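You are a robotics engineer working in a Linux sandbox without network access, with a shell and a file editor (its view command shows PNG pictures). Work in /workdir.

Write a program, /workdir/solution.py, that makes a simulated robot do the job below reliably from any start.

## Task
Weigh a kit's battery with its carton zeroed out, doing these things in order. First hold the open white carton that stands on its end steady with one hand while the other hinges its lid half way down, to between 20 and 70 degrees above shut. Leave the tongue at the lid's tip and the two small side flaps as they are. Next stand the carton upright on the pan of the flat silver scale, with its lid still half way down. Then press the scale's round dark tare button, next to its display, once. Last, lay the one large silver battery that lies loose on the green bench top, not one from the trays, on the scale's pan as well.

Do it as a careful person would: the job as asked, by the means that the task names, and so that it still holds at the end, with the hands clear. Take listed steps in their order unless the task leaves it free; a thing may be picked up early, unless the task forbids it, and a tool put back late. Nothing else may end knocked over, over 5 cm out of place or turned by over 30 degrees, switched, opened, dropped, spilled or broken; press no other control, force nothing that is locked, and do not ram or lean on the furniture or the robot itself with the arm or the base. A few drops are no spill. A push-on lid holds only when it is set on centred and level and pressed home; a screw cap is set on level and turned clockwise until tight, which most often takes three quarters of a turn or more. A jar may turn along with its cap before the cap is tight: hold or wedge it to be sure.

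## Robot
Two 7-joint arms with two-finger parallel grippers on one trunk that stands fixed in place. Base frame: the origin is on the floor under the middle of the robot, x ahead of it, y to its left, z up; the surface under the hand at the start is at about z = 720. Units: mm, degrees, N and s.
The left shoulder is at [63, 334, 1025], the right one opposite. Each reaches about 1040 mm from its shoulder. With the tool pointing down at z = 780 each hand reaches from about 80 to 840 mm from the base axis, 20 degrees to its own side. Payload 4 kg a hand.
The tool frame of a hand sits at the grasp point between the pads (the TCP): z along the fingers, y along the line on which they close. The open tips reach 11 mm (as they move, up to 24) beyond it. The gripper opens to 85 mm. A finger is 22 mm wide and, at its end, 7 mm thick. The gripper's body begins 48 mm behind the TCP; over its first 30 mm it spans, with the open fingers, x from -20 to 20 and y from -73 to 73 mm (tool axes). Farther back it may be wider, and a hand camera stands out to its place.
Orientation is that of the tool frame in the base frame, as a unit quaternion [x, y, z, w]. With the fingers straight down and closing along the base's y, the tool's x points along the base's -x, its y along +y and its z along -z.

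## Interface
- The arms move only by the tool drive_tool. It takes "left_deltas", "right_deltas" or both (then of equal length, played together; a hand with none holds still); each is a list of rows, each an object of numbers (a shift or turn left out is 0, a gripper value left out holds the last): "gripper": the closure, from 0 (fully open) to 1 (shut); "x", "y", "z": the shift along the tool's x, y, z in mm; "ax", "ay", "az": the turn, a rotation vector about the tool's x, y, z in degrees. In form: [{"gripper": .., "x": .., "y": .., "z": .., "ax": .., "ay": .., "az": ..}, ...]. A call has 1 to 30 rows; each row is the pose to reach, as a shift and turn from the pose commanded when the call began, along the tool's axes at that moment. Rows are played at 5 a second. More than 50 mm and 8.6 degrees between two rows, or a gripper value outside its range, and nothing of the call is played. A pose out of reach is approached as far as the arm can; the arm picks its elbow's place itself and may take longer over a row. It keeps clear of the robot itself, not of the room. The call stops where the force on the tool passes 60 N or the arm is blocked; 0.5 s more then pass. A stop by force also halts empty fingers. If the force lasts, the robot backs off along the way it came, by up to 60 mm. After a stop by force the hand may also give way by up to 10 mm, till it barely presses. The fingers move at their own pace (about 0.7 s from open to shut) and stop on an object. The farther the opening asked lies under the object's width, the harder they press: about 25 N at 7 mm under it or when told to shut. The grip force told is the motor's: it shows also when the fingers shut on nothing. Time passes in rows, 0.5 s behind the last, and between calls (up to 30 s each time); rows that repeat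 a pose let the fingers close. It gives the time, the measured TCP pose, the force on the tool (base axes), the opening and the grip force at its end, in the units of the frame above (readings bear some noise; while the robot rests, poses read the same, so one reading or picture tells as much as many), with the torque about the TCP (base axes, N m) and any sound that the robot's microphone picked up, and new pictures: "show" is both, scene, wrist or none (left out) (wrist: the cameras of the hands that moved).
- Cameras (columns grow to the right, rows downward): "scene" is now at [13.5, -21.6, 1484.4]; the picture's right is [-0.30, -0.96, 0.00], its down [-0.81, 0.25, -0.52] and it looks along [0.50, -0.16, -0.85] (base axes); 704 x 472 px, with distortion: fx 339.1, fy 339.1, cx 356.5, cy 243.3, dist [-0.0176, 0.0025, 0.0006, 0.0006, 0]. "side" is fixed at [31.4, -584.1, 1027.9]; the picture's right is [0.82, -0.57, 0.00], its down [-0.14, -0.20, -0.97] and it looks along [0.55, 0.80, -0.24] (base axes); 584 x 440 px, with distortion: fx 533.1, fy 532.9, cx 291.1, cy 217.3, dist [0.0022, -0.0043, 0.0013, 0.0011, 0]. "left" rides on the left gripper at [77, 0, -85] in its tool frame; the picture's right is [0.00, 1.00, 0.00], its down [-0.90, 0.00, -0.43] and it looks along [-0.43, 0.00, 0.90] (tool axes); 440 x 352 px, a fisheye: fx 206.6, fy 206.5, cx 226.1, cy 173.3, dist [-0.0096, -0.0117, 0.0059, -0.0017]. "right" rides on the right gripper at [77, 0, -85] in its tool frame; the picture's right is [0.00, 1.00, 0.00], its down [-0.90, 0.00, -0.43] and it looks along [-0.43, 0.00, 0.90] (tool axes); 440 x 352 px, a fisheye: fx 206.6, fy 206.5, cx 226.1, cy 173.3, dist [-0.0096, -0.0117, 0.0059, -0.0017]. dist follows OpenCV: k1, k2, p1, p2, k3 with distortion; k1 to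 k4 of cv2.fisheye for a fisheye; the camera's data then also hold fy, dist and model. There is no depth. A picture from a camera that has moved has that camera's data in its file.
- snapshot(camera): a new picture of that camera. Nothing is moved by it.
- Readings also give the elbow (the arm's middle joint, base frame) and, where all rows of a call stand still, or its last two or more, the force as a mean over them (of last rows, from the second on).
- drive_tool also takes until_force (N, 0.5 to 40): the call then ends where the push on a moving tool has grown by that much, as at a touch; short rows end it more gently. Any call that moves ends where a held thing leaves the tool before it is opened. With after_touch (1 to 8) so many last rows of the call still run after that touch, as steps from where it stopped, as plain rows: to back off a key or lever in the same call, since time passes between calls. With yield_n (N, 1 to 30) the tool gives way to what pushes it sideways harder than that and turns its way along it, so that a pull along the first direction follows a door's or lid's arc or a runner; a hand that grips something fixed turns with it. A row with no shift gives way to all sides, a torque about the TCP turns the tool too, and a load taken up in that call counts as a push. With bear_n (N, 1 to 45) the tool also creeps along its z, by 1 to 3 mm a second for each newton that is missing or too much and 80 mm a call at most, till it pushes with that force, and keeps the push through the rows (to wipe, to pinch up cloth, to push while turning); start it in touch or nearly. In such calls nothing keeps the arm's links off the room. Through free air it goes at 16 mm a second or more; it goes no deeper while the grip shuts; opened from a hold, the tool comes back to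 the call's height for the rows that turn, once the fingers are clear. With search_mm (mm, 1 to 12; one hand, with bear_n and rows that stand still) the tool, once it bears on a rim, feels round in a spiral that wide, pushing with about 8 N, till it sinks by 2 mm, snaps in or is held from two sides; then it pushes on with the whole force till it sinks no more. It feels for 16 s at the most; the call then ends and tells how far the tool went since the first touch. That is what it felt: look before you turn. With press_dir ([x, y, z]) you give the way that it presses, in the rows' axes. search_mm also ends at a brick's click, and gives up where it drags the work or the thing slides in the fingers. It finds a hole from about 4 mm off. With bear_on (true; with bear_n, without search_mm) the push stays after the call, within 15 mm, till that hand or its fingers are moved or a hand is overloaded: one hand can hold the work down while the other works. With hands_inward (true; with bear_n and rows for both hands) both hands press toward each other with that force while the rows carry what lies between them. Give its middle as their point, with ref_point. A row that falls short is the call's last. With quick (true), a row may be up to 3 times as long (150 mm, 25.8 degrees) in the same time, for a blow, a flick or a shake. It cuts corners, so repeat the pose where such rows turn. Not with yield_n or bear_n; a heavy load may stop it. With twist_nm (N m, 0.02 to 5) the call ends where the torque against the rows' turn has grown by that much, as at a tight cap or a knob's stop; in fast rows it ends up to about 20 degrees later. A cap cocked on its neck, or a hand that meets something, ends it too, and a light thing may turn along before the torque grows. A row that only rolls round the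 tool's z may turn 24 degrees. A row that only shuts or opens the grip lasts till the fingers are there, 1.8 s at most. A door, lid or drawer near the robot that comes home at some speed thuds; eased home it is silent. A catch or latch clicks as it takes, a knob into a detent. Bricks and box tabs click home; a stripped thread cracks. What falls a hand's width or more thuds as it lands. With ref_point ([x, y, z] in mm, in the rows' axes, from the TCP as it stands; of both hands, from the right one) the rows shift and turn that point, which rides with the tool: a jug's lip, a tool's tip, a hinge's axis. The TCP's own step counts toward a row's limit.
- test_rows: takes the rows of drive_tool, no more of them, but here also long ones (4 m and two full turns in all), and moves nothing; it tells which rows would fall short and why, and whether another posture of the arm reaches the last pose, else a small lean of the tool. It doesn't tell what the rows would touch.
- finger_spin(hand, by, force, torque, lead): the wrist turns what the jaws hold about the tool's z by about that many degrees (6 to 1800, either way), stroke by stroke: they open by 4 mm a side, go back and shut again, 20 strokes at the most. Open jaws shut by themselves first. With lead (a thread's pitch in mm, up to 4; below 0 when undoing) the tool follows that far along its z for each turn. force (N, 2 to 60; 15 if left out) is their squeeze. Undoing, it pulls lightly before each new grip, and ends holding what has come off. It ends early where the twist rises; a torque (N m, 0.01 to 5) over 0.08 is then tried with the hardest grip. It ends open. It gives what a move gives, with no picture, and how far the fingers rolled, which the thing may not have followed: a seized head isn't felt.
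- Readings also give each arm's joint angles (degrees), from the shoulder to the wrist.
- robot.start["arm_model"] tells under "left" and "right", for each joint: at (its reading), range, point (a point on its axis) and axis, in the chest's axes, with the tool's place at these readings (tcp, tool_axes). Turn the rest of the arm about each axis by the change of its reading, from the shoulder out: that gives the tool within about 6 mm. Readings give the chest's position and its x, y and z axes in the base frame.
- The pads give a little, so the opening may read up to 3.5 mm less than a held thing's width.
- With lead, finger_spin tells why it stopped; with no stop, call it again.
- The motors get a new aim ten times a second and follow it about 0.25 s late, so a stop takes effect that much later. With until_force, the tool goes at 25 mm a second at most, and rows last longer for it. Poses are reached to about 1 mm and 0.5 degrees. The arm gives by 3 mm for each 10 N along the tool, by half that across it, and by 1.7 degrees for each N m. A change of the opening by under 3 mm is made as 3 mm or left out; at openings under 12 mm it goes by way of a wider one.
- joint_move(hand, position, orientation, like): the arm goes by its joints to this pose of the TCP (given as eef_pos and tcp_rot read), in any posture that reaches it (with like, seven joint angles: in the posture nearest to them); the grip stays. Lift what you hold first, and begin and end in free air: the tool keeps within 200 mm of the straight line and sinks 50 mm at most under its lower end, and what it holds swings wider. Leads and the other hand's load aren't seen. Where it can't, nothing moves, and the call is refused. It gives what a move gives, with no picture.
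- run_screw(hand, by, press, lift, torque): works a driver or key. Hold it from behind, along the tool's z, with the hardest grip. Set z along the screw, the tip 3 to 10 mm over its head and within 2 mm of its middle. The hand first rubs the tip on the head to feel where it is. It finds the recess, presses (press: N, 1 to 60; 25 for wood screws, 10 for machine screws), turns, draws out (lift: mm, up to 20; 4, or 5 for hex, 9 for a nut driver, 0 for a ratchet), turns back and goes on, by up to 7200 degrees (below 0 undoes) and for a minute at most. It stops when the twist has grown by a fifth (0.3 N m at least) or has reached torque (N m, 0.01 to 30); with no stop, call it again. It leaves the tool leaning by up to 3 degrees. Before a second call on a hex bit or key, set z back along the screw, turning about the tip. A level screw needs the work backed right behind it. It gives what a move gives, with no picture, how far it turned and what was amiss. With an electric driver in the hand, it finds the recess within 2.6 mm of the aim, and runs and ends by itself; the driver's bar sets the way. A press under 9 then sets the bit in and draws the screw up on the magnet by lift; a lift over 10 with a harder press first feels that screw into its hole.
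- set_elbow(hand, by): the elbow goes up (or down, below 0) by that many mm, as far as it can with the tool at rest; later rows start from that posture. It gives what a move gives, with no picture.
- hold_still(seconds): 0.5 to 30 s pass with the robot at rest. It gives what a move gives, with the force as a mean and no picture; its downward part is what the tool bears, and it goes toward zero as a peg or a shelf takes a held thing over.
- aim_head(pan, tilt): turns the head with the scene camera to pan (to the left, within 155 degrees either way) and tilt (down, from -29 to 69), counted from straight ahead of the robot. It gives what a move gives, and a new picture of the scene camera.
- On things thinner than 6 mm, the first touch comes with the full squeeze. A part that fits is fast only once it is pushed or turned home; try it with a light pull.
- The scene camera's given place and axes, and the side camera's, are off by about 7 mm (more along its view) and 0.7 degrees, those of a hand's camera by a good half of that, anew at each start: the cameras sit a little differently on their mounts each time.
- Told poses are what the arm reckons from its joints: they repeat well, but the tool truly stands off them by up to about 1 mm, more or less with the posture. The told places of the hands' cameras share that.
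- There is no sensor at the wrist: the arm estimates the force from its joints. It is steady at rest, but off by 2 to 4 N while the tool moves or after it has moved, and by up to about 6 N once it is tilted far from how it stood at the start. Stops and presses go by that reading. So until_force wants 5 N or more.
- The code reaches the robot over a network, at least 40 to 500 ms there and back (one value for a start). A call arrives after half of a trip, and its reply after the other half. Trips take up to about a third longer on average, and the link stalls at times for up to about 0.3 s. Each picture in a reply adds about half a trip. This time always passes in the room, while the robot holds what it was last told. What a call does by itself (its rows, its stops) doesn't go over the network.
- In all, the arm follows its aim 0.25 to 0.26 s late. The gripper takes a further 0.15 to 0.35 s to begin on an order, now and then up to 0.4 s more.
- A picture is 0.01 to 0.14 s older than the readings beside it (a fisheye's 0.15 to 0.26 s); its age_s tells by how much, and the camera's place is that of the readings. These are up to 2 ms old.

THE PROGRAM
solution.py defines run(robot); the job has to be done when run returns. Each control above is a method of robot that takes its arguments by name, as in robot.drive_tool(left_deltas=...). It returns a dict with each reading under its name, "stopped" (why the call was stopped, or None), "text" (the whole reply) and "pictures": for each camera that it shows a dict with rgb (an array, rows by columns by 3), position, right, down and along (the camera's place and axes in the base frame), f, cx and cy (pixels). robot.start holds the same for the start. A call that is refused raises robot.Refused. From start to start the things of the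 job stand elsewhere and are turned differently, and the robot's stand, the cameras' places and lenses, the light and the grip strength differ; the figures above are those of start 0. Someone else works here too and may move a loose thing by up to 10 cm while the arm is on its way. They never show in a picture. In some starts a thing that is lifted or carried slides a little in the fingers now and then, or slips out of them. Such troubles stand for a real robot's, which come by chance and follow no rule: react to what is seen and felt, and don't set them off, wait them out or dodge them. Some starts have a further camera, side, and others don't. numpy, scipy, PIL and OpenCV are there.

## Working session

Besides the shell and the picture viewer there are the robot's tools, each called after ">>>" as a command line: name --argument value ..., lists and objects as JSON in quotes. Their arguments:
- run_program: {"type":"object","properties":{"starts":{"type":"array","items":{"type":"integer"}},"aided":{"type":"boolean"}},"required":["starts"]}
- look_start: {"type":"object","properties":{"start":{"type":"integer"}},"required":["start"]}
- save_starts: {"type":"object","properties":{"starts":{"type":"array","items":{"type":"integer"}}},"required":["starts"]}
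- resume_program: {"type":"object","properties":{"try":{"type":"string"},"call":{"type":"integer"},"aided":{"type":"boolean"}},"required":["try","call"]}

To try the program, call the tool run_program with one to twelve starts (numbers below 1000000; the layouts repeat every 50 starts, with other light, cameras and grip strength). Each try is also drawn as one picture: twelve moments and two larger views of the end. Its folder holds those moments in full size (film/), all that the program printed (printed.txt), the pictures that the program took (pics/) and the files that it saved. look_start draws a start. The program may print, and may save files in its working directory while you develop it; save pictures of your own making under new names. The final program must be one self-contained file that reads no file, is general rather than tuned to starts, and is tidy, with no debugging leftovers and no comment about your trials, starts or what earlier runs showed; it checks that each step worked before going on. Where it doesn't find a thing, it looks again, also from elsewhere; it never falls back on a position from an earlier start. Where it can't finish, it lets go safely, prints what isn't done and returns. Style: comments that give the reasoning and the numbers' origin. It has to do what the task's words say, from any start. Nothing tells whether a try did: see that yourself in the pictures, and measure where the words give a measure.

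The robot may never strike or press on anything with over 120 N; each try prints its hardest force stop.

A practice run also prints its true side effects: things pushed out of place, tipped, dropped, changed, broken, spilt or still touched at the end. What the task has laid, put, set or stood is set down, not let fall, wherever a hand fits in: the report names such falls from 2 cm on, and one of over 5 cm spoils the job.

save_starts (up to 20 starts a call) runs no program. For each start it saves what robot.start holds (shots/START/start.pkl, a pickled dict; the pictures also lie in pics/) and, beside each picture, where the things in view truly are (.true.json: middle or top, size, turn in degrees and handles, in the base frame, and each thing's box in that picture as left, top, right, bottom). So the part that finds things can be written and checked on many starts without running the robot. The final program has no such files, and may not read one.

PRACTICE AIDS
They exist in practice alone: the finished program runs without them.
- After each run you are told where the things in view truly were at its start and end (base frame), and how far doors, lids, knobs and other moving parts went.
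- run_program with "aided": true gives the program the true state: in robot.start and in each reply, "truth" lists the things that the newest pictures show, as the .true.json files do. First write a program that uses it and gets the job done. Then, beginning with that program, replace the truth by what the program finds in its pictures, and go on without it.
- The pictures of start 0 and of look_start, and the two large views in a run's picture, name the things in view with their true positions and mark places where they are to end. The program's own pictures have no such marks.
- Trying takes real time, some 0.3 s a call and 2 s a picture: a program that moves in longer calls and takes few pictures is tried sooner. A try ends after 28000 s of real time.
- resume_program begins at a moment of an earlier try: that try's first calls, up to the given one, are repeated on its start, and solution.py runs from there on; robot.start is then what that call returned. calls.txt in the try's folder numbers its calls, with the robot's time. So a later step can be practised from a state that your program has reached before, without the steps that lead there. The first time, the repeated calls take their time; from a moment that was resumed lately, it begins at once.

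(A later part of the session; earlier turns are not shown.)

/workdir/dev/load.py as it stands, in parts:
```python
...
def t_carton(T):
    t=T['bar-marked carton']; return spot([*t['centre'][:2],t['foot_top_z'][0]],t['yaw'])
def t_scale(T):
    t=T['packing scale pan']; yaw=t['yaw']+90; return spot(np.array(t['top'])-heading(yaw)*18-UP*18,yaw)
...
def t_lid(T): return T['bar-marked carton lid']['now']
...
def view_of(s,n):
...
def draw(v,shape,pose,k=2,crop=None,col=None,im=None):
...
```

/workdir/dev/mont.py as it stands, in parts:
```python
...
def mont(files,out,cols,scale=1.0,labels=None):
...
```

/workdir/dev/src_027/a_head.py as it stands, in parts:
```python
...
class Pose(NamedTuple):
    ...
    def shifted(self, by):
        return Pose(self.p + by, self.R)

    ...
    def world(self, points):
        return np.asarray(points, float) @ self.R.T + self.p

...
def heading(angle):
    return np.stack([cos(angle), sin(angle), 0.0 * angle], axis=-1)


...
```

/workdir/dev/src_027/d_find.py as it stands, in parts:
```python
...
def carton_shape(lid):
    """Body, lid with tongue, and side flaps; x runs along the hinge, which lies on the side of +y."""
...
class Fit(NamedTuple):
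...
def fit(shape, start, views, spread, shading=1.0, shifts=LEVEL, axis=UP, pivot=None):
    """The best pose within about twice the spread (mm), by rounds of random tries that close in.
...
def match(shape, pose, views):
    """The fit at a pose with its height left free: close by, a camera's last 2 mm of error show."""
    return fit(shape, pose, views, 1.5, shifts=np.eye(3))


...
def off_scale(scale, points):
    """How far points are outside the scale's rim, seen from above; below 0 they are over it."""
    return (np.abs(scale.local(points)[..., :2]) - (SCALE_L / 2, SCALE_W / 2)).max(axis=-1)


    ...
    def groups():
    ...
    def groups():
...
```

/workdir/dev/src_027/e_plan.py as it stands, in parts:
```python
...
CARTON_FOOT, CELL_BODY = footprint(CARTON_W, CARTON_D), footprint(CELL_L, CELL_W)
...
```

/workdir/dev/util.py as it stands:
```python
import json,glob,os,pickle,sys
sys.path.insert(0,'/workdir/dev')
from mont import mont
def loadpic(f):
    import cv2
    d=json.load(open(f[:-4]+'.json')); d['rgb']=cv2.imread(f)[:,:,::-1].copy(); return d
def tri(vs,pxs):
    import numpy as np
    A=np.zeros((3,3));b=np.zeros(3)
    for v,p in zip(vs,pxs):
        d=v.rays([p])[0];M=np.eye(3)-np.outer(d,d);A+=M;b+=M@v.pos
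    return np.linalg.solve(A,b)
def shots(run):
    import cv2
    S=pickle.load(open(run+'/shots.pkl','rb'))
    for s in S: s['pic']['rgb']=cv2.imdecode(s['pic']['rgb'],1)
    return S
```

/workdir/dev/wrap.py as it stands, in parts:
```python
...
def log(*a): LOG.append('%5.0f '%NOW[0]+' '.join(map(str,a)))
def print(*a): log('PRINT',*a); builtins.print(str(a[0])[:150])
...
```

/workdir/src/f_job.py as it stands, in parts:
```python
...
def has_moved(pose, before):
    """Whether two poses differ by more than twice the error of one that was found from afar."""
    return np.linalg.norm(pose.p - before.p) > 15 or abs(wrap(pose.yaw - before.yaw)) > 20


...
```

>>> run_program --starts '[206,51,5,33]' --aided true

```text
start 206: the program ran to its end; ended at 632 s after 354 calls; force stops 0; side effects: none; picture: runs/030_start206/film.png
truly, at the start (base frame, mm): bar-marked carton middle [399.0, -27.0, 769.0], turned -14.0 degrees; bar-marked carton lid middle [403.0, -12.0, 827.0], turned to 118.0 degrees (shut 0.0, open 150.0); packing scale pan top [618.0, 130.0, 738.0], turned -90.0 degrees; packing scale tare button middle [514.0, 75.0, 739.0], slid to -0.0 (shut 0.0, open 2.0); large battery middle [436.0, -130.0, 724.0], turned 11.0 degrees; kit tub lid middle [560.0, -335.0, 826.0], turned 90.0 degrees; sealed kit carton middle [530.0, 350.0, 731.0], turned 170.0 degrees; bar-marked carton tongue middle [404.0, -5.0, 841.0], turned to 106.0 degrees (shut 18.0, open 108.0); clear kit tub middle [560.0, -335.0, 770.0], turned 90.0 degrees; bar-marked carton plain-side flap middle [431.0, -33.0, 824.0], turned to 100.0 degrees (shut 0.0, open 120.0); packing scale middle [600.0, 130.0, 729.0], turned -90.0 degrees; bar-marked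 carton seam-side flap middle [368.0, -17.0, 824.0], turned to 100.0 degrees (shut 0.0, open 120.0); sealed kit carton middle [520.0, 480.0, 731.0], turned -175.0 degrees; ink pad middle [580.0, -150.0, 728.0], turned 90.0 degrees; rubber stamp middle [530.0, -30.0, 759.0], turned 95.0 degrees; black parts bag middle [718.0, 431.0, 742.0]
truly, at the end (base frame, mm): bar-marked carton middle [643.0, 171.0, 787.0], turned -6.0 degrees; bar-marked carton lid middle [644.0, 175.0, 844.0], turned to 52.0 degrees (shut 0.0, open 150.0); packing scale pan top [618.0, 130.0, 738.0], turned -90.0 degrees; packing scale tare button middle [514.0, 75.0, 739.0], slid to -0.0 (shut 0.0, open 2.0); large battery middle [576.0, 118.0, 742.0], turned 90.0 degrees; bar-marked carton seam-side flap middle [612.0, 176.0, 842.0], turned to 91.1 degrees (shut 0.0, open 120.0); bar-marked carton tongue middle [642.0, 166.0, 856.0], turned to 107.6 degrees (shut 18.0, open 108.0); bar-marked carton plain-side flap middle [675.0, 169.0, 842.0], turned to 98.4 degrees (shut 0.0, open 120.0); kit tub lid middle [560.0, -335.0, 826.0], turned 90.0 degrees; sealed kit carton middle [530.0, 350.0, 731.0], turned 170.0 degrees; ink pad middle [580.0, -150.0, 728.0], turned 90.0 degrees; clear kit tub middle [560.0, -335.0, 770.0], turned 90.0 degrees; rubber stamp middle [530.0, -30.0, 759.0], turned 95.0 degrees; packing scale middle [600.0, 130.0, 729.0], turned -90.0 degrees; sealed kit carton middle [520.0, 480.0, 731.0], turned -175.0 degrees; black parts bag middle [718.0, 431.0, 742.0]
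truly, parts that move: bar-marked carton lid turns from 0 (shut) to 150 (open) degrees: 118 at the start, 44.1 to 118 on the way, 52 at the end; packing scale tare button slides from 0 (shut) to 2 (open) mm: -0 at the start, -0 to -0 on the way, -0 at the end; bar-marked carton tongue turns from 18 (shut) to 108 (open) degrees: 106 at the start, 106 to 107.6 on the way, 107.6 at the end; bar-marked carton plain-side flap turns from 0 (shut) to 120 (open) degrees: 100 at the start, 98.4 to 100 on the way, 98.4 at the end; bar-marked carton seam-side flap turns from 0 (shut) to 120 (open) degrees: 100 at the start, 91.1 to 100 on the way, 91.1 at the end; tester power switch slides from 0 (shut) to 12 (open) mm: -0 at the start, -0 to -0 on the way, -0 at the end; test key slides from 0 (shut) to 4 (open) mm: -0 at the start, -0 to -0 on the way, -0 at the end; add key slides from 0 (shut) to 4 (open) mm: -0 at the start, -0 to -0 on the way, -0 at the end
Trouble: the carton is not where it was.
Trouble: the carton is not where it was.
Trouble: the battery is not where it was.
Trouble: the battery slipped out of the fingers.
Done: the carton stands on the pan with its lid at about 54 degrees, the scale is tared and the battery lies on the pan.

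start 51: the program ran to its end; ended at 359 s after 215 calls; force stops 0; side effects: none; picture: runs/030_start51/film.png
truly, at the start (base frame, mm): bar-marked carton middle [401.0, 59.0, 769.0], turned 65.0 degrees; bar-marked carton lid middle [387.0, 66.0, 827.0], turned to 118.0 degrees (shut 0.0, open 150.0); packing scale pan top [618.0, 80.0, 738.0], turned -90.0 degrees; packing scale tare button middle [514.0, 25.0, 739.0], slid to -0.0 (shut 0.0, open 2.0); large battery middle [341.0, -131.0, 724.0], turned 171.0 degrees; rubber stamp middle [530.0, -80.0, 759.0], turned 95.0 degrees; sealed kit carton middle [530.0, 300.0, 731.0], turned 170.0 degrees; kit tub lid middle [560.0, -385.0, 826.0], turned 90.0 degrees; bar-marked carton plain-side flap middle [413.0, 89.0, 824.0], turned to 100.0 degrees (shut 0.0, open 120.0); ink pad middle [580.0, -200.0, 728.0], turned 90.0 degrees; bar-marked carton seam-side flap middle [386.0, 31.0, 824.0], turned to 100.0 degrees (shut 0.0, open 120.0); bar-marked carton tongue middle [380.0, 69.0, 841.0], turned to 106.0 degrees (shut 18.0, open 108.0); sealed kit carton middle [520.0, 430.0, 731.0], turned -175.0 degrees; clear kit tub middle [560.0, -385.0, 770.0], turned 90.0 degrees; parts scoop middle [720.0, -65.0, 741.0], turned -175.0 degrees; black parts bag middle [718.0, 381.0, 742.0]
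truly, at the end (base frame, mm): bar-marked carton middle [652.0, 108.0, 787.0], turned 118.0 degrees; bar-marked carton lid middle [648.0, 106.0, 843.0], turned to 48.3 degrees (shut 0.0, open 150.0); packing scale pan top [618.0, 80.0, 738.0], turned -90.0 degrees; packing scale tare button middle [514.0, 25.0, 739.0], slid to -0.0 (shut 0.0, open 2.0); large battery middle [589.0, 68.0, 742.0], turned 75.0 degrees; kit tub lid middle [560.0, -385.0, 826.0], turned 90.0 degrees; sealed kit carton middle [530.0, 300.0, 731.0], turned 170.0 degrees; sealed kit carton middle [520.0, 430.0, 731.0], turned -175.0 degrees; rubber stamp middle [530.0, -80.0, 759.0], turned 95.0 degrees; clear kit tub middle [560.0, -385.0, 770.0], turned 90.0 degrees; ink pad middle [580.0, -200.0, 728.0], turned 90.0 degrees; bar-marked carton plain-side flap middle [635.0, 136.0, 842.0], turned to 98.6 degrees (shut 0.0, open 120.0); tester power switch middle [355.0, 597.0, 768.0], slid to -0.0 (shut 0.0, open 12.0); bar-marked carton tongue middle [657.0, 111.0, 855.0], turned to 106.3 degrees (shut 18.0, open 108.0); bar-marked carton seam-side flap middle [665.0, 79.0, 842.0], turned to 98.6 degrees (shut 0.0, open 120.0); test key middle [354.0, 652.0, 765.0], slid to -0.0 (shut 0.0, open 4.0)
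truly, parts that move: bar-marked carton lid turns from 0 (shut) to 150 (open) degrees: 118 at the start, 44.4 to 118 on the way, 48.3 at the end; packing scale tare button slides from 0 (shut) to 2 (open) mm: -0 at the start, -0 to -0 on the way, -0 at the end; bar-marked carton plain-side flap turns from 0 (shut) to 120 (open) degrees: 100 at the start, 98.6 to 100 on the way, 98.6 at the end; bar-marked carton seam-side flap turns from 0 (shut) to 120 (open) degrees: 100 at the start, 98.6 to 100 on the way, 98.6 at the end; bar-marked carton tongue turns from 18 (shut) to 108 (open) degrees: 106 at the start, 106 to 106.3 on the way, 106.3 at the end; tester power switch slides from 0 (shut) to 12 (open) mm: -0 at the start, -0 to -0 on the way, -0 at the end; test key slides from 0 (shut) to 4 (open) mm: -0 at the start, -0 to -0 on the way, -0 at the end
Done: the carton stands on the pan with its lid at about 47 degrees, the scale is tared and the battery lies on the pan.

start 5: the program ran to its end; ended at 287 s after 185 calls; force stops 0; side effects: none; picture: runs/030_start5/film.png
truly, at the start (base frame, mm): bar-marked carton middle [418.0, 7.0, 769.0], turned 154.0 degrees; bar-marked carton lid middle [411.0, -7.0, 827.0], turned to 118.0 degrees (shut 0.0, open 150.0); packing scale pan top [668.0, 130.0, 738.0], turned -90.0 degrees; packing scale tare button middle [564.0, 75.0, 739.0], slid to -0.0 (shut 0.0, open 2.0); large battery middle [335.0, -121.0, 724.0], turned 130.0 degrees; kit tub lid middle [610.0, -335.0, 826.0], turned 90.0 degrees; bar-marked carton tongue middle [408.0, -14.0, 841.0], turned to 106.0 degrees (shut 18.0, open 108.0); bar-marked carton seam-side flap middle [446.0, -9.0, 824.0], turned to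 100.0 degrees (shut 0.0, open 120.0); bar-marked carton plain-side flap middle [388.0, 19.0, 824.0], turned to 100.0 degrees (shut 0.0, open 120.0); clear kit tub middle [610.0, -335.0, 770.0], turned 90.0 degrees; rubber stamp middle [580.0, -30.0, 759.0], turned 95.0 degrees; ink pad middle [630.0, -150.0, 728.0], turned 90.0 degrees; packing scale middle [650.0, 130.0, 729.0], turned -90.0 degrees; sealed kit carton middle [580.0, 350.0, 731.0], turned 170.0 degrees; sealed kit carton middle [570.0, 480.0, 731.0], turned -175.0 degrees; lot card middle [800.0, -150.0, 720.0], turned 99.0 degrees
truly, at the end (base frame, mm): bar-marked carton middle [692.0, 172.0, 787.0], turned 169.0 degrees; bar-marked carton lid middle [692.0, 167.0, 844.0], turned to 50.2 degrees (shut 0.0, open 150.0); packing scale pan top [668.0, 130.0, 738.0], turned -90.0 degrees; packing scale tare button middle [564.0, 75.0, 739.0], slid to -0.0 (shut 0.0, open 2.0); large battery middle [629.0, 117.0, 742.0], turned 90.0 degrees; kit tub lid middle [610.0, -335.0, 826.0], turned 90.0 degrees; sealed kit carton middle [580.0, 350.0, 731.0], turned 170.0 degrees; clear kit tub middle [610.0, -335.0, 770.0], turned 90.0 degrees; sealed kit carton middle [570.0, 480.0, 731.0], turned -175.0 degrees; bar-marked carton tongue middle [693.0, 177.0, 856.0], turned to 106.2 degrees (shut 18.0, open 108.0); rubber stamp middle [580.0, -30.0, 759.0], turned 95.0 degrees; ink pad middle [630.0, -150.0, 728.0], turned 90.0 degrees; tester power switch middle [405.0, 647.0, 768.0], slid to -0.0 (shut 0.0, open 12.0); bar-marked carton seam-side flap middle [724.0, 164.0, 842.0], turned to 99.0 degrees (shut 0.0, open 120.0); packing scale middle [650.0, 130.0, 729.0], turned -90.0 degrees; test key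 middle [404.0, 702.0, 765.0], slid to -0.0 (shut 0.0, open 4.0)
truly, parts that move: bar-marked carton lid turns from 0 (shut) to 150 (open) degrees: 118 at the start, 46.1 to 118 on the way, 50.2 at the end; packing scale tare button slides from 0 (shut) to 2 (open) mm: -0 at the start, -0 to -0 on the way, -0 at the end; bar-marked carton tongue turns from 18 (shut) to 108 (open) degrees: 106 at the start, 106 to 106.2 on the way, 106.2 at the end; bar-marked carton seam-side flap turns from 0 (shut) to 120 (open) degrees: 100 at the start, 99 to 100 on the way, 99 at the end; bar-marked carton plain-side flap turns from 0 (shut) to 120 (open) degrees: 100 at the start, 99 to 100 on the way, 99 at the end; tester power switch slides from 0 (shut) to 12 (open) mm: -0 at the start, -0 to -0 on the way, -0 at the end; test key slides from 0 (shut) to 4 (open) mm: -0 at the start, -0 to -0 on the way, -0 at the end; add key slides from 0 (shut) to 4 (open) mm: -0 at the start, -0 to -0 on the way, -0 at the end
Done: the carton stands on the pan with its lid at about 49 degrees, the scale is tared and the battery lies on the pan.

start 33: the program ran to its end; ended at 289 s after 176 calls; force stops 0; side effects: none; picture: runs/030_start33/film.png
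truly, at the start (base frame, mm): bar-marked carton middle [485.0, 70.0, 769.0], turned -165.0 degrees; bar-marked carton lid middle [489.0, 55.0, 827.0], turned to 118.0 degrees (shut 0.0, open 150.0); packing scale pan top [668.0, 130.0, 738.0], turned -90.0 degrees; packing scale tare button middle [564.0, 75.0, 739.0], slid to -0.0 (shut 0.0, open 2.0); large battery middle [394.0, -308.0, 724.0], turned 44.0 degrees; bar-marked carton tongue middle [491.0, 48.0, 841.0], turned to 106.0 degrees (shut 18.0, open 108.0); kit tub lid middle [610.0, -335.0, 826.0], turned 90.0 degrees; rubber stamp middle [580.0, -30.0, 759.0], turned 95.0 degrees; bar-marked carton plain-side flap middle [454.0, 60.0, 824.0], turned to 100.0 degrees (shut 0.0, open 120.0); bar-marked carton seam-side flap middle [517.0, 76.0, 824.0], turned to 100.0 degrees (shut 0.0, open 120.0); ink pad middle [630.0, -150.0, 728.0], turned 90.0 degrees; clear kit tub middle [610.0, -335.0, 770.0], turned 90.0 degrees; sealed kit carton middle [580.0, 350.0, 731.0], turned 170.0 degrees; sealed kit carton middle [570.0, 480.0, 731.0], turned -175.0 degrees; parts scoop middle [770.0, -15.0, 741.0], turned -175.0 degrees; lot card middle [800.0, -150.0, 720.0], turned 99.0 degrees
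truly, at the end (base frame, mm): bar-marked carton middle [699.0, 158.0, 787.0], turned -134.0 degrees; bar-marked carton lid middle [702.0, 155.0, 843.0], turned to 46.2 degrees (shut 0.0, open 150.0); packing scale pan top [668.0, 130.0, 738.0], turned -90.0 degrees; packing scale tare button middle [564.0, 75.0, 739.0], slid to -0.0 (shut 0.0, open 2.0); large battery middle [625.0, 111.0, 742.0], turned 89.0 degrees; kit tub lid middle [610.0, -335.0, 826.0], turned 90.0 degrees; sealed kit carton middle [580.0, 350.0, 731.0], turned 170.0 degrees; clear kit tub middle [610.0, -335.0, 770.0], turned 90.0 degrees; sealed kit carton middle [570.0, 480.0, 731.0], turned -175.0 degrees; bar-marked carton tongue middle [694.0, 163.0, 854.0], turned to 106.1 degrees (shut 18.0, open 108.0); rubber stamp middle [580.0, -30.0, 759.0], turned 95.0 degrees; bar-marked carton plain-side flap middle [679.0, 134.0, 842.0], turned to 99.2 degrees (shut 0.0, open 120.0); ink pad middle [630.0, -150.0, 728.0], turned 90.0 degrees; bar-marked carton seam-side flap middle [723.0, 180.0, 842.0], turned to 99.2 degrees (shut 0.0, open 120.0); tester power switch middle [405.0, 647.0, 768.0], slid to -0.0 (shut 0.0, open 12.0); packing scale middle [650.0, 130.0, 729.0], turned -90.0 degrees
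truly, parts that move: bar-marked carton lid turns from 0 (shut) to 150 (open) degrees: 118 at the start, 44.4 to 118 on the way, 46.2 at the end; packing scale tare button slides from 0 (shut) to 2 (open) mm: -0 at the start, -0 to -0 on the way, -0 at the end; bar-marked carton tongue turns from 18 (shut) to 108 (open) degrees: 106 at the start, 106 to 106.1 on the way, 106.1 at the end; bar-marked carton plain-side flap turns from 0 (shut) to 120 (open) degrees: 100 at the start, 99.2 to 100 on the way, 99.2 at the end; bar-marked carton seam-side flap turns from 0 (shut) to 120 (open) degrees: 100 at the start, 99.2 to 100 on the way, 99.2 at the end; tester power switch slides from 0 (shut) to 12 (open) mm: -0 at the start, -0 to -0 on the way, -0 at the end; test key slides from 0 (shut) to 4 (open) mm: -0 at the start, -0 to -0 on the way, -0 at the end
Done: the carton stands on the pan with its lid at about 46 degrees, the scale is tared and the battery lies on the pan.
```

```bash
cd /workdir; for n in 206 51 5 33; do echo == $n; grep -E "DROPPED|slid|regrip|PRINT|stop |still.*carton|load " runs/030_start$n/log.txt | sed 's/ S(.*//' | cut -c1-150 | head -70; done
```

```text
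== 206
   45 still #5 carton (402 -28 720 y-14 t0) 0.73 was (398 -28 720 y-15 t0) C(399 -27 720 y-14 t0)
   48 still #6 carton (401 -28 720 y-14 t0) 0.73 was (402 -28 720 y-14 t0) C(399 -27 720 y-14 t0)
   51 still #7 carton (401 -27 720 y-13 t0) 0.71 was (401 -28 720 y-14 t0) C(399 -27 720 y-14 t0)
   54 still #8 carton (402 -28 720 y-13 t0) 0.67 was (401 -27 720 y-13 t0) C(399 -27 720 y-14 t0)
   56 load #9 (402 -28 720 y-13 t0) 0.65 off [-0.4 -0.8  1. ] 0.4 C(399 -26 720 y-14 t0)
   90 load #12 (402 -28 720 y-13 t0) 0.77 off [ 0.2 -1.4 -1. ] 0.6 C(399 -26 720 y-14 t0)
  101 DROPPED 10.0 C(404 12 720 y-13 t1) lid 45
  101 slid #15 (407 9 719 y-13 t0) 0.75 exp (416 8 748 y-12 t0) C(404 12 720 y-13 t1)
  101 > regrip_carton
  107    stop stopped in row 10 (right hand): the force on the tool changed by as much as None ('right', np.float64(798.0), np.float64(-1.0))
  111 still #16 carton (407 12 720 y-13 t0) 0.76 was (407 9 720 y-13 t0) C(404 12 720 y-13 t0)
  114 still #17 carton (407 12 720 y-12 t0) 0.74 was (407 12 720 y-13 t0) C(404 12 720 y-13 t0)
  117 still #18 carton (407 12 720 y-13 t0) 0.67 was (407 12 720 y-12 t0) C(404 12 720 y-13 t0)
  119 load #19 (407 12 720 y-12 t0) 0.69 off [ 0.1 -1.1 -0.2] 0.4 C(404 13 720 y-12 t0)
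  119 < regrip_carton
  134 DROPPED 14.0 C(411 87 720 y-9 t0) lid 48
  134 slid #23 (414 88 720 y-10 t0) 0.65 exp (427 84 748 y-9 t0) C(411 87 720 y-9 t0)
  134 > regrip_carton
  140    stop stopped in row 8 (right hand): the force on the tool changed by as much as  None ('right', np.float64(798.0), np.float64(-1.0))
  144 still #24 carton (414 89 720 y-9 t0) 0.64 was (414 88 720 y-10 t0) C(411 88 720 y-9 t0)
  146 still #25 carton (415 89 720 y-9 t0) 0.58 was (414 89 720 y-9 t0) C(411 88 720 y-9 t0)
  149 still #26 carton (414 89 720 y-9 t0) 0.57 was (415 89 720 y-9 t0) C(411 88 720 y-9 t0)
  152 load #27 (414 89 720 y-9 t0) 0.58 off [-0.1 -2.6  3.1] 0.3 C(411 90 720 y-9 t0)
  152 < regrip_carton
  166 DROPPED 4.0 C(417 162 720 y-4 t0) lid 50
  166 slid #31 (421 161 723 y-6 t0) 0.45 exp (424 161 748 y-4 t0) C(417 162 720 y-4 t0)
  166 > regrip_carton
  172    stop stopped in row 7 (right hand): the force on the tool changed by as much as  None ('right', np.float64(799.0), np.float64(-2.0))
  176 still #32 carton (421 162 720 y-5 t0) 0.53 was (421 161 720 y-6 t0) C(417 161 720 y-4 t0)
  178 still #33 carton (421 161 720 y-4 t0) 0.45 was (421 162 720 y-5 t0) C(417 161 720 y-4 t0)
  178 PRINT Trouble: the carton is not where it was.
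  222 still #37 carton (418 163 720 y-4 t0) 0.73 was (417 162 720 y-5 t0) C(417 161 720 y-4 t0)
  225 still #38 carton (420 161 720 y-4 t0) 0.52 was (418 163 720 y-4 t0) C(417 161 720 y-4 t0)
  227 still #39 carton (420 161 720 y-4 t0) 0.45 was (420 161 720 y-4 t0) C(417 161 720 y-4 t0)
  227 PRINT Trouble: the carton is not where it was.
  273 still #43 carton (417 165 720 y-4 t0) 0.68 was (419 163 720 y-4 t0) C(417 161 720 y-4 t0)
  276 still #44 carton (419 163 720 y-5 t0) 0.73 was (417 165 720 y-4 t0) C(417 161 720 y-4 t0)
  279 still #45 carton (419 162 720 y-4 t0) 0.72 was (419 163 720 y-5 t0) C(417 161 720 y-4 t0)
  282 still #46 carton (419 163 720 y-4 t0) 0.64 was (419 162 720 y-4 t0) C(417 161 720 y-4 t0)
  285 load #47 (419 163 720 y-3 t0) 0.65 off [-1.4 -1.  -0. ] 0.3 C(419 162 720 y-4 t0)
  285 load #49 (419 163 720 y-3 t0) 0.75 off [-1.2 -1.4  0.6] 0.6 C(419 162 720 y-4 t0)
  293 slid #51 (445 164 721 y-6 t0) 0.72 exp (444 162 748 y-7 t0) C(444 163 720 y-7 t1)
  293 > regrip_carton
  298    stop stopped in row 9 (right hand): the force on the tool changed by as much as  None ('right', np.float64(798.4), np.float64(0.0))
  302 still #52 carton (446 164 720 y-7 t0) 0.75 was (445 164 720 y-6 t0) C(444 163 720 y-7 t0)
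  305 still #53 carton (446 164 720 y-7 t0) 0.73 was (446 164 720 y-7 t0) C(444 163 720 y-7 t0)
  308 still #54 carton (446 165 720 y-8 t0) 0.73 was (446 164 720 y-7 t0) C(444 163 720 y-7 t0)
  311 load #55 (446 164 720 y-7 t0) 0.74 off [-1.8 -0.2 -0.6] -0.6 C(446 162 721 y-6 t0)
  311 < regrip_carton
  314 slid #56 (445 167 742 y-7 t3) 0.70 exp (447 165 748 y-7 t0) C(447 162 745 y-7 t3)
  349    stop stopped in row 13 (right hand): the force on the tool changed by as much as None ('right', np.float64(789.9), np.float64(2.0))
  353 still #69 carton (644 173 738 y-7 t0) 0.73 was (641 173 738 y-7 t0) C(643 171 738 y-6 t0)
  386    stop None click ('right', np.float64(769.6), np.float64(-2.0))
  441 PRINT Trouble: the battery is not where it was.
  508 load #91 (378 -92 720 y3 t0) 0.80 off [ 0.3 -0.3  0.2] 0.8 B(376 -92 720 y3 t0)
  518    stop stopped in row 5 (left hand): the held thing left the tool; the commanded p None ('left', np.float64(777.7), np.float64(0.0))
  518 PRINT Trouble: the battery slipped out of the fingers.
  595 load #102 (422 185 720 y90 t0) 0.81 off [-0.5 -0.1 -0.3] 0.1 B(422 185 720 y90 t0)
  611    stop stopped in row 12 (left hand): the force on the tool changed by as much as  None ('left', np.float64(763.5), np.float64(1.0))
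  631 PRINT Done: the carton stands on the pan with its lid at about 54 degrees, the scale is tared and the battery lies on the pan.
== 51
   43 still #5 carton (400 59 720 y65 t0) 0.76 was (403 58 720 y63 t0) C(401 59 720 y65 t0)
   47 still #6 carton (401 61 720 y66 t0) 0.82 was (400 59 720 y65 t0) C(401 59 720 y65 t0)
   50 still #7 carton (402 60 720 y65 t0) 0.80 was (401 61 720 y66 t0) C(401 59 720 y65 t0)
   54 still #8 carton (401 60 720 y65 t0) 0.81 was (402 60 720 y65 t0) C(401 59 720 y65 t0)
   57 load #9 (401 60 720 y65 t0) 0.80 off [0.8 0.5 1.5] -0.1 C(401 59 720 y65 t0)
   94 load #12 (401 60 720 y65 t0) 0.79 off [ 1.  -0.9  1.1] 0.2 C(401 59 720 y65 t0)
  108 DROPPED 10.0 C(409 92 720 y70 t0) lid 45
  108 slid #15 (409 93 721 y71 t0) 0.77 exp (406 83 748 y71 t0) C(409 92 720 y70 t0)
  108 > regrip_carton
  115    stop stopped in row 7 (left hand): the force on the tool changed by as much as w None ('left', np.float64(797.2), np.float64(2.0))
  119 still #16 carton (408 93 720 y71 t0) 0.81 was (409 93 720 y71 t0) C(410 91 720 y70 t0)
  122 still #17 carton (409 93 720 y71 t0) 0.79 was (408 93 720 y71 t0) C(410 91 720 y70 t0)
  126 still #18 carton (408 92 720 y71 t0) 0.82 was (409 93 720 y71 t0) C(410 91 720 y70 t0)
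  129 load #19 (409 92 720 y71 t0) 0.81 off [ 0.6 -1.7  0.8] -0.6 C(409 92 720 y71 t0)
  129 < regrip_carton
  148 DROPPED 14.0 C(446 132 720 y88 t0) lid 46
  148 slid #23 (446 133 721 y87 t0) 0.73 exp (445 121 748 y87 t0) C(446 132 720 y88 t0)
  148 > regrip_carton
  155    stop stopped in row 7 (left hand): the force on the tool changed by as much as w None ('left', np.float64(798.0), np.float64(2.0))
  159 still #24 carton (444 133 720 y88 t0) 0.82 was (446 133 720 y87 t0) C(446 132 720 y88 t0)
  162 still #25 carton (444 134 720 y88 t0) 0.78 was (444 133 720 y88 t0) C(446 132 720 y88 t0)
  166 still #26 carton (444 133 720 y87 t0) 0.81 was (444 134 720 y88 t0) C(446 132 720 y88 t0)
  169 load #27 (444 133 720 y88 t0) 0.79 off [ 1.3 -1.8  1.7] -0.2 C(444 133 720 y88 t0)
  169 < regrip_carton
  201 slid #35 (650 107 741 y118 t2) 0.70 exp (649 109 748 y118 t0) C(650 108 742 y118 t1)
  216    stop stopped in row 11 (left hand): the force on the tool changed by as much as  None ('left', np.float64(793.5), np.float64(3.0))
  222 still #41 carton (649 108 738 y117 t0) 0.65 was (650 109 738 y118 t0) C(652 108 738 y118 t0)
  260    stop None click ('left', np.float64(794.9), np.float64(-1.0))
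  317 load #57 (355 -134 720 y170 t0) 0.81 off [ 0.3 -0.3 -1. ] -0.4 B(357 -135 720 y170 t0)
  342    stop stopped in row 12 (left hand): the force on the tool changed by as much as  None ('left', np.float64(765.8), np.float64(2.0))
  357 PRINT Done: the carton stands on the pan with its lid at about 47 degrees, the scale is tared and the battery lies on the pan.
== 5
   44 still #5 carton (420 6 720 y152 t0) 0.79 was (418 8 720 y154 t0) C(418 7 720 y154 t0)
   47 still #6 carton (417 7 720 y154 t0) 0.79 was (420 6 720 y152 t0) C(418 7 720 y154 t0)
   49 still #7 carton (418 7 720 y154 t0) 0.76 was (417 7 720 y154 t0) C(418 7 720 y154 t0)
   52 still #8 carton (419 7 720 y154 t0) 0.76 was (418 7 720 y154 t0) C(418 7 720 y154 t0)
   54 load #9 (418 6 720 y154 t0) 0.74 off [0.3 0.6 0. ] 0.3 C(418 7 720 y154 t0)
   83 load #12 (418 6 720 y154 t0) 0.67 off [-0.1 -0.2 -0.8] 0.4 C(418 7 720 y154 t0)
   93 DROPPED 10.0 C(429 44 720 y155 t0) lid 47
   93 slid #15 (429 43 719 y155 t0) 0.70 exp (438 39 747 y156 t0) C(429 44 720 y155 t0)
   93 > regrip_carton
   98    stop stopped in row 9 (right hand): the force on the tool changed by as much as  None ('right', np.float64(798.0), np.float64(0.0))
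  102 still #16 carton (429 43 720 y154 t0) 0.76 was (429 43 720 y155 t0) C(429 44 720 y156 t0)
  104 still #17 carton (428 44 720 y155 t0) 0.79 was (429 43 720 y154 t0) C(429 44 720 y156 t0)
  107 still #18 carton (429 43 720 y155 t0) 0.76 was (428 44 720 y155 t0) C(429 44 720 y156 t0)
  109 load #19 (429 43 720 y154 t0) 0.72 off [ 0.1 -0.4 -1.1] -0.5 C(428 43 720 y154 t1)
  109 < regrip_carton
  152    stop stopped in row 11 (right hand): the force on the tool changed by as much as None ('right', np.float64(787.0), np.float64(2.0))
  156 still #35 carton (693 170 738 y169 t0) 0.70 was (693 172 738 y169 t0) C(692 172 738 y169 t0)
  208    stop None click ('left', np.float64(793.8), np.float64(-2.0))
  254 load #51 (345 -133 720 y130 t0) 0.80 off [ 0.5 -0.3 -0.8] 0.3 B(345 -133 720 y130 t0)
  272    stop stopped in row 14 (left hand): the force on the tool changed by as much as  None ('left', np.float64(763.3), np.float64(-0.0))
  286 PRINT Done: the carton stands on the pan with its lid at about 49 degrees, the scale is tared and the battery lies on the pan.
== 33
   47 still #5 carton (480 70 720 y-165 t0) 0.70 was (485 70 720 y-163 t0) C(485 70 720 y-165 t0)
   50 still #6 carton (480 71 720 y-165 t0) 0.63 was (480 70 720 y-165 t0) C(485 70 720 y-165 t0)
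   52 still #7 carton (481 71 720 y-164 t0) 0.67 was (480 71 720 y-165 t0) C(485 70 720 y-165 t0)
   54 still #8 carton (484 71 720 y-165 t0) 0.64 was (481 71 720 y-164 t0) C(485 70 720 y-165 t0)
   56 load #9 (483 72 720 y-164 t0) 0.63 off [1.5 1.2 3.9] -0.3 C(485 71 720 y-164 t0)
   87 load #12 (483 72 720 y-164 t0) 0.65 off [0.9 0.8 2.7] -0.3 C(485 71 720 y-164 t0)
  121    stop stopped in row 10 (left hand): the force on the tool changed by as much as  None ('left', np.float64(788.3), np.float64(3.0))
  125 still #26 carton (697 157 738 y-133 t0) 0.71 was (699 158 738 y-134 t0) C(699 158 738 y-134 t0)
  161    stop None click ('left', np.float64(794.9), np.float64(-1.0))
  256 load #50 (328 -261 720 y44 t0) 0.80 off [ 0.2 -0.4  0.4] -0.6 B(328 -261 720 y44 t0)
  275    stop stopped in row 14 (left hand): the force on the tool changed by as much as  None ('left', np.float64(763.0), np.float64(0.0))
  288 PRINT Done: the carton stands on the pan with its lid at about 46 degrees, the scale is tared and the battery lies on the pan.
```

```bash
cd /workdir; grep -n "_MATCH" src/*.py; cat > dev/t.py <<'E'
exec(open('/workdir/dev/load.py').read())
r='/workdir/runs/030_start206'; S=shots(r); ims=[]; lab=[]
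for k in (22,23,31,33,39,45):
    s=S[k]; v=view_of(s,206); c=t_carton(s['truth']); 
    f=fit(carton_shape(45),c,[v],4.0); f2=fit(carton_shape(t_lid(s['truth'])),c,[v],4.0)
    print(k,t_lid(s['truth']),match(carton_shape(45),f.pose,[v]).score,match(carton_shape(t_lid(s['truth'])),f2.pose,[v]).score, s['truth']['bar-marked carton seam-side flap']['now'])
    ims.append(draw(v,carton_shape(45),f.pose)); lab.append(str(k))
mont(ims,'/workdir/dev/m.png',3,0.6,labels=lab)
E
python dev/t.py; grep lid_angle runs/030_start206/log.txt
```

```text
src/d_find.py:301:FAR_MATCH, SURE_MATCH, NEAR_MATCH, PAN_MATCH = 0.28, 0.45, 0.45, 0.3
src/d_find.py:306:    best = Fit(None, FAR_MATCH)
src/d_find.py:309:        if best.score > SURE_MATCH:
src/d_find.py:319:        return [found for found in fits if found.score > SURE_MATCH and pan_shine(views, found.pose) > 0.4]
src/d_find.py:344:            yield [found for found in [fit(shape, last, views, 4.0)] if found.score > SURE_MATCH]
src/d_find.py:397:        explained = (agreement([view], [probes], places, turns).max() - NEAR_MATCH) * probes.weight.sum()
src/f_job.py:132:        least = NEAR_MATCH if pose.p[2] < PAN_Z else PAN_MATCH
src/f_job.py:234:        if not -3.5 < width - hold.width < 2.5 or self.load.score < NEAR_MATCH:
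src/f_job.py:285:            if self.load.is_gone() or self.load.score < FAR_MATCH:
22 48.4 0.6962645025402031 0.7073856619905841 91.2
23 48.4 0.6946843038945212 0.7147540538266239 91.2
31 49.8 0.5733557234537215 0.5623614468931054 91.2
33 50.0 0.4651204156763966 0.5410888468556397 91.2
39 50.0 0.4583653670516516 0.5201328844403423 91.2
45 50.0 0.7263376893896734 0.7355994624078899 91.2
   56 lid_angle #10 116.0 lid 118
   82 lid_angle #11 44.0 lid 44
  285 lid_angle #48 48.0 lid 50
  353 lid_angle #70 54.0 lid 52
```

View /workdir/dev/m.png

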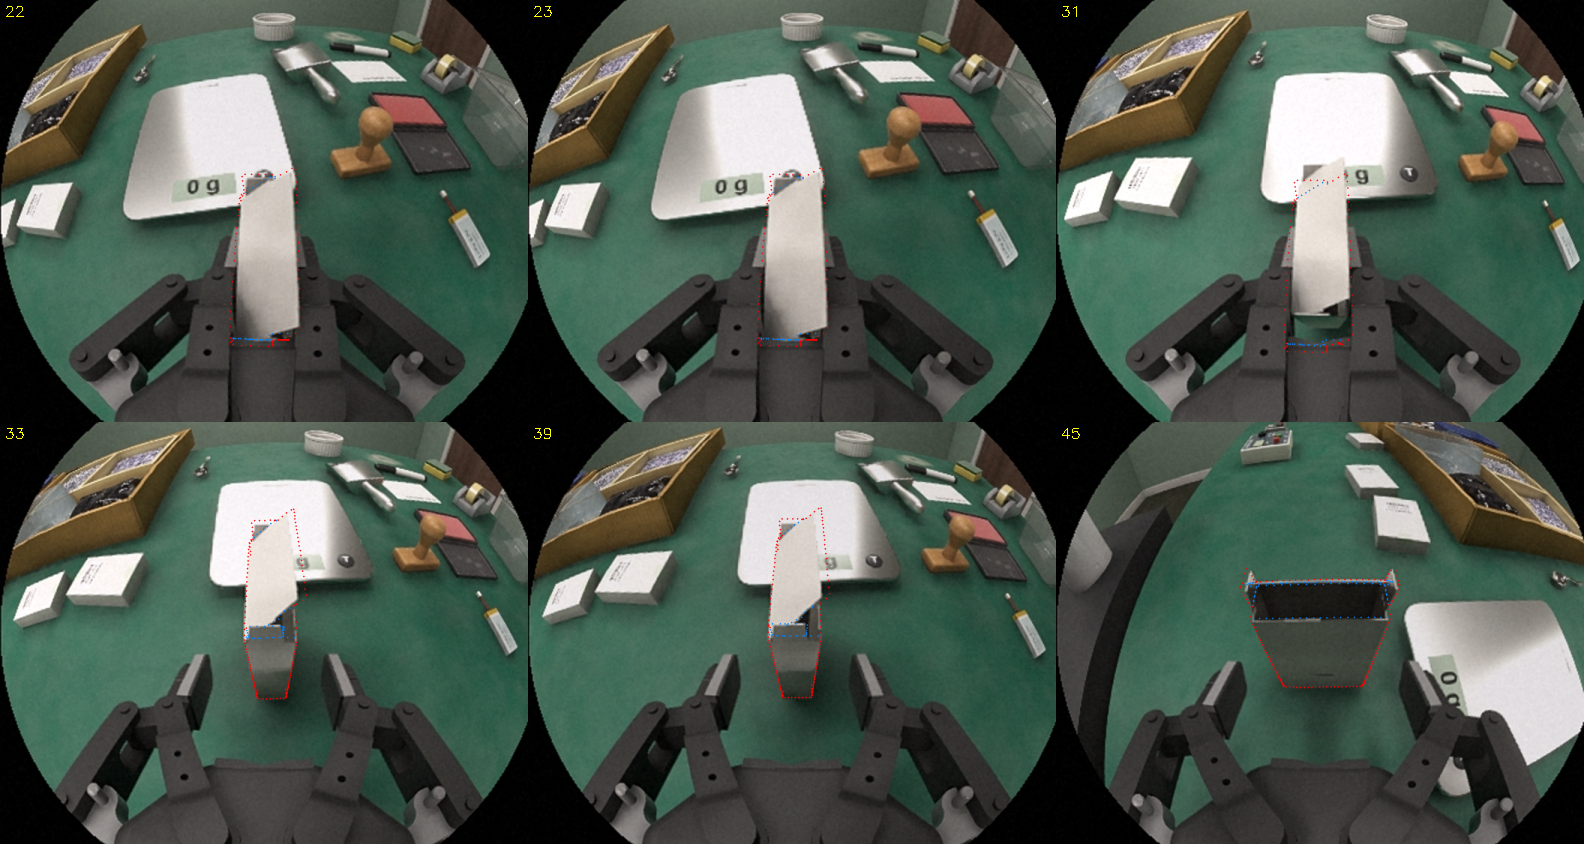

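```bash
cd /workdir; sed -n 292,387p src/d_find.py; cat > dev/t.py <<'E'
import re,glob,numpy as np
rows=[]
for f in sorted(glob.glob('/workdir/runs/0[1-3]*/log.txt')):
    for l in open(f):
        m=re.search(r'still #(\d+) carton \((-?\d+) (-?\d+) (\d+) y(-?\d+) t\d+\) (-?[\d.]+) was \((-?\d+) (-?\d+).*C\((-?\d+) (-?\d+) (\d+) y(-?\d+)',l)
        if m:
            k,x,y,z,yw,s,wx,wy,tx,ty,tz,tyw=map(float,m.groups()); rows.append((s,np.hypot(x-tx,y-ty),z,np.hypot(x-wx,y-wy),f.split('/')[-2],int(k)))
bad=[r for r in rows if r[1]>10]; good=[r for r in rows if r[1]<=10 and r[2]<730]
print(len(good),'good lowest',[(r[0],r[4],r[5]) for r in sorted(good)[:10]])
print(len(bad),'bad',[(r[0],round(r[1]),round(r[3]),r[4],r[5]) for r in sorted(bad,reverse=True)])
E
python dev/t.py
```

```text
    body = np.vstack([across(x) for x in (-20, 0, 15)])
    return max((summary(view.sample(view.yellow, tape)) - np.median(view.sample(view.yellow, body))
                for tape in tapes for view in views if view.sees(tape).all()), default=0.0)


YAWS = range(0, 360, 15)
# Seen from afar, the right thing matches 0.4 to 0.8 of its outline, and what merely looks
# like it up to 0.25, or 0.5 if it is the same shape but lacks the mark. Close by the right
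# one matches 0.6 and more on the bench, and 0.45 on the pan, where no green sets it off.
FAR_MATCH, SURE_MATCH, NEAR_MATCH, PAN_MATCH = 0.28, 0.45, 0.45, 0.3


def best_of(groups):
    """The best pose from groups of fits, or None; ends with the first group that leaves no doubt."""
    best = Fit(None, FAR_MATCH)
    for fits in groups:
        best = max([best, *fits], key=lambda found: found.score)
        if best.score > SURE_MATCH:
            break
    return best.pose


def find_scale(views, last):
    """The scale's pose; where it was last seen is tried first."""
    def silver(fits):
        # A tray's corner has much the same outline. But the pan mirrors the light: to some
        # camera it is twice as bright as the bench, and a tray less than one and a half times.
        return [found for found in fits if found.score > SURE_MATCH and pan_shine(views, found.pose) > 0.4]

    def button(found):
        # From afar it is some 5 pixels wide, and the cameras' errors come to 2 of them, or 6 mm.
        return button_shows(views, found.pose, 6)

    def groups():
        if last is not None:
            yield silver([fit(SCALE, last, views, 5.0)])
        for place in likely_places(views, (SCALE_L / 2, SCALE_W / 2), [SCALE_H], 3):
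            fits = any_way_round(SCALE, views, [spot(place, yaw) for yaw in YAWS], 0.0)
            # Its two ends have one outline: the dark button tells them apart.
            found = max((fit(SCALE, found.pose, views, 2.0) for found in fits), key=button)
            yield silver([found] if button(found) > 0.15 else [])

    return best_of(groups())


def find_carton(views, scale, last, lid):
    """The standing carton's pose; the lid tells its back from its front."""
    shape = carton_shape(lid)

    def groups():
        # Against the pan there is no green to tell it by, so there its shading has to do.
        if last is not None and last.p[2] > BENCH_Z + 9:
            yield [found for found in [fit(shape, last, views, 4.0)] if found.score > SURE_MATCH]
        # Once its lid is down, back and front look alike from afar, and among neighbours it
        # hardly stands out: so the pose in which the hand left it gets a head start.
        elif last is not None and lid < 90:
            found = fit(shape, last, views, 4.0, 0.0)
            yield [Fit(found.pose, found.score + 0.1)]
        for place in likely_places(views, (CARTON_W / 2, CARTON_D / 2), [15, 40, 65, 90], 6):
            yield any_way_round(shape, views, [resting(scale, spot(place, yaw)) for yaw in YAWS], 0.0)

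    return best_of(groups())


def tape_places(views, scale):
    """The two yellowest small spots on the scale or beside it."""
    points = MAP + UP * np.where(off_scale(scale, MAP) < 0, SCALE_H + CELL_H, CELL_H)[..., None]
    spots = np.zeros(MAP.shape[:2])
    for view in views:
        yellow = view.sample(view.yellow, points)
        spots += (yellow - ndimage.grey_opening(yellow, 5)) * view.sees(points)
    spots *= off_scale(scale, MAP) < CELL_L
    peaks = np.argwhere(spots == ndimage.maximum_filter(spots, 11))
    return [MAP[peak] for peak in sorted(map(tuple, peaks), key=lambda peak: -spots[peak])[:2]]


def find_cell(views, scale, last):
    """The loose battery; those in the trays have its tape, but no bench around them."""
    def taped(fits, summary=np.mean):
        return [found for found in fits if tape_shows(views, found.pose, summary) > 0.25]

    def groups():
        if last is not None and last.p[2] > BENCH_Z + 9:
            yield taped([fit(CELL, last, views, 3.0)])
        for place in likely_places(views, (CELL_L / 2, CELL_W / 2), [CELL_H], 10):
            yield taped(any_way_round(CELL, views, [resting(scale, spot(place, yaw)) for yaw in YAWS], 0.0))
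        # On the scale only shading sets it off, and the scale's own edges may pass for its
        # sides. So there the tape has to show from one side to the other.
        for place in tape_places(views, scale):
            poses = [resting(scale, spot(place - heading(yaw) * (CELL_L - CELL_TAPE) / 2, yaw))
                     for yaw in YAWS]
            yield taped(any_way_round(CELL, views, poses, 1.0), np.min)

    return best_of(groups())


243 good lowest [(0.45, '030_start206', 39), (0.45, '030_start206', 33), (0.52, '030_start206', 38), (0.53, '030_start206', 32), (0.57, '030_start206', 26), (0.58, '030_start206', 25), (0.59, '016_start17', 8), (0.61, '010_start4', 8), (0.61, '014_start14', 6), (0.61, '016_start17', 7)]
0 bad []
```

```bash
cd /workdir; nproc; cat > dev/t17.py <<'E'
exec(open('/workdir/dev/load.py').read())
exec(open('/workdir/src/f_job.py').read())
from multiprocessing import Pool
def one(r):
    n=int(r.split('start')[1]); out=[]; rng=np.random.default_rng(n)
    for s in [s for s in shots(r) if s['tag']=='see_carton']:
        T=s['truth']
        if 'packing scale pan' not in T: continue
        c=t_carton(T)
        if c.p[2]>730: continue
        v=view_of(s,n); sh=carton_shape(t_lid(T)); sc=t_scale(T)
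        for i in range(3):
            e=c.shifted(heading(rng.uniform(0,360))*rng.uniform(20,100))
            if off_scale(sc,e.world(CARTON_FOOT)).min()<0: continue
            f=fit(sh,e,[v],4.0).pose
            if np.linalg.norm(f.p-c.p)>10 and not has_moved(f,e): out.append((match(sh,f,[v]).score,float(off_scale(sc,e.p)),np.linalg.norm(f.p-c.p),t_lid(T)))
    return out
R=[r[:-10] for r in sorted(glob.glob('/workdir/runs/01[4-8]*/shots.pkl')+glob.glob('/workdir/runs/030*/shots.pkl'))]
with Pool(2) as p: o=np.array(sum(p.map(one,R),[]))
print(len(o),[(t,int((o[:,0]>t).sum())) for t in (0.25,0.3,0.35,0.4,0.45,0.5)])
k=o[:,1]<80; print(k.sum(),[(t,int((o[k,0]>t).sum())) for t in (0.25,0.3,0.35,0.4,0.45,0.5)])
np.set_printoptions(precision=2); print(o[np.argsort(-o[:,0])[:15]])
E
time timeout 550 python dev/t17.py
```

```text
2
81 [(0.25, 13), (0.3, 12), (0.35, 9), (0.4, 2), (0.45, 1), (0.5, 0)]
30 [(0.25, 3), (0.3, 3), (0.35, 3), (0.4, 1), (0.45, 1), (0.5, 0)]
[[  0.47  79.86  30.43  45.5 ]
 [  0.45 190.57  88.2   47.  ]
 [  0.38  86.6   58.51 118.  ]
 [  0.38  50.56  24.56 118.  ]
 [  0.38  50.56  23.9  118.  ]
 [  0.37  86.15  23.62 118.  ]
 [  0.37  86.6   56.64 118.  ]
 [  0.36  86.15  21.15 118.  ]
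 [  0.35 119.11  90.69 118.  ]
 [  0.34  87.75  50.47 118.  ]
 [  0.32  99.69  20.47 118.  ]
 [  0.31 165.    95.65 118.  ]
 [  0.28 177.08  79.32 118.  ]
 [  0.24  72.84  48.08 118.  ]
 [  0.23  49.9   21.01 118.  ]]
real	0m50.557s
user	1m27.302s
sys	0m4.099s
```

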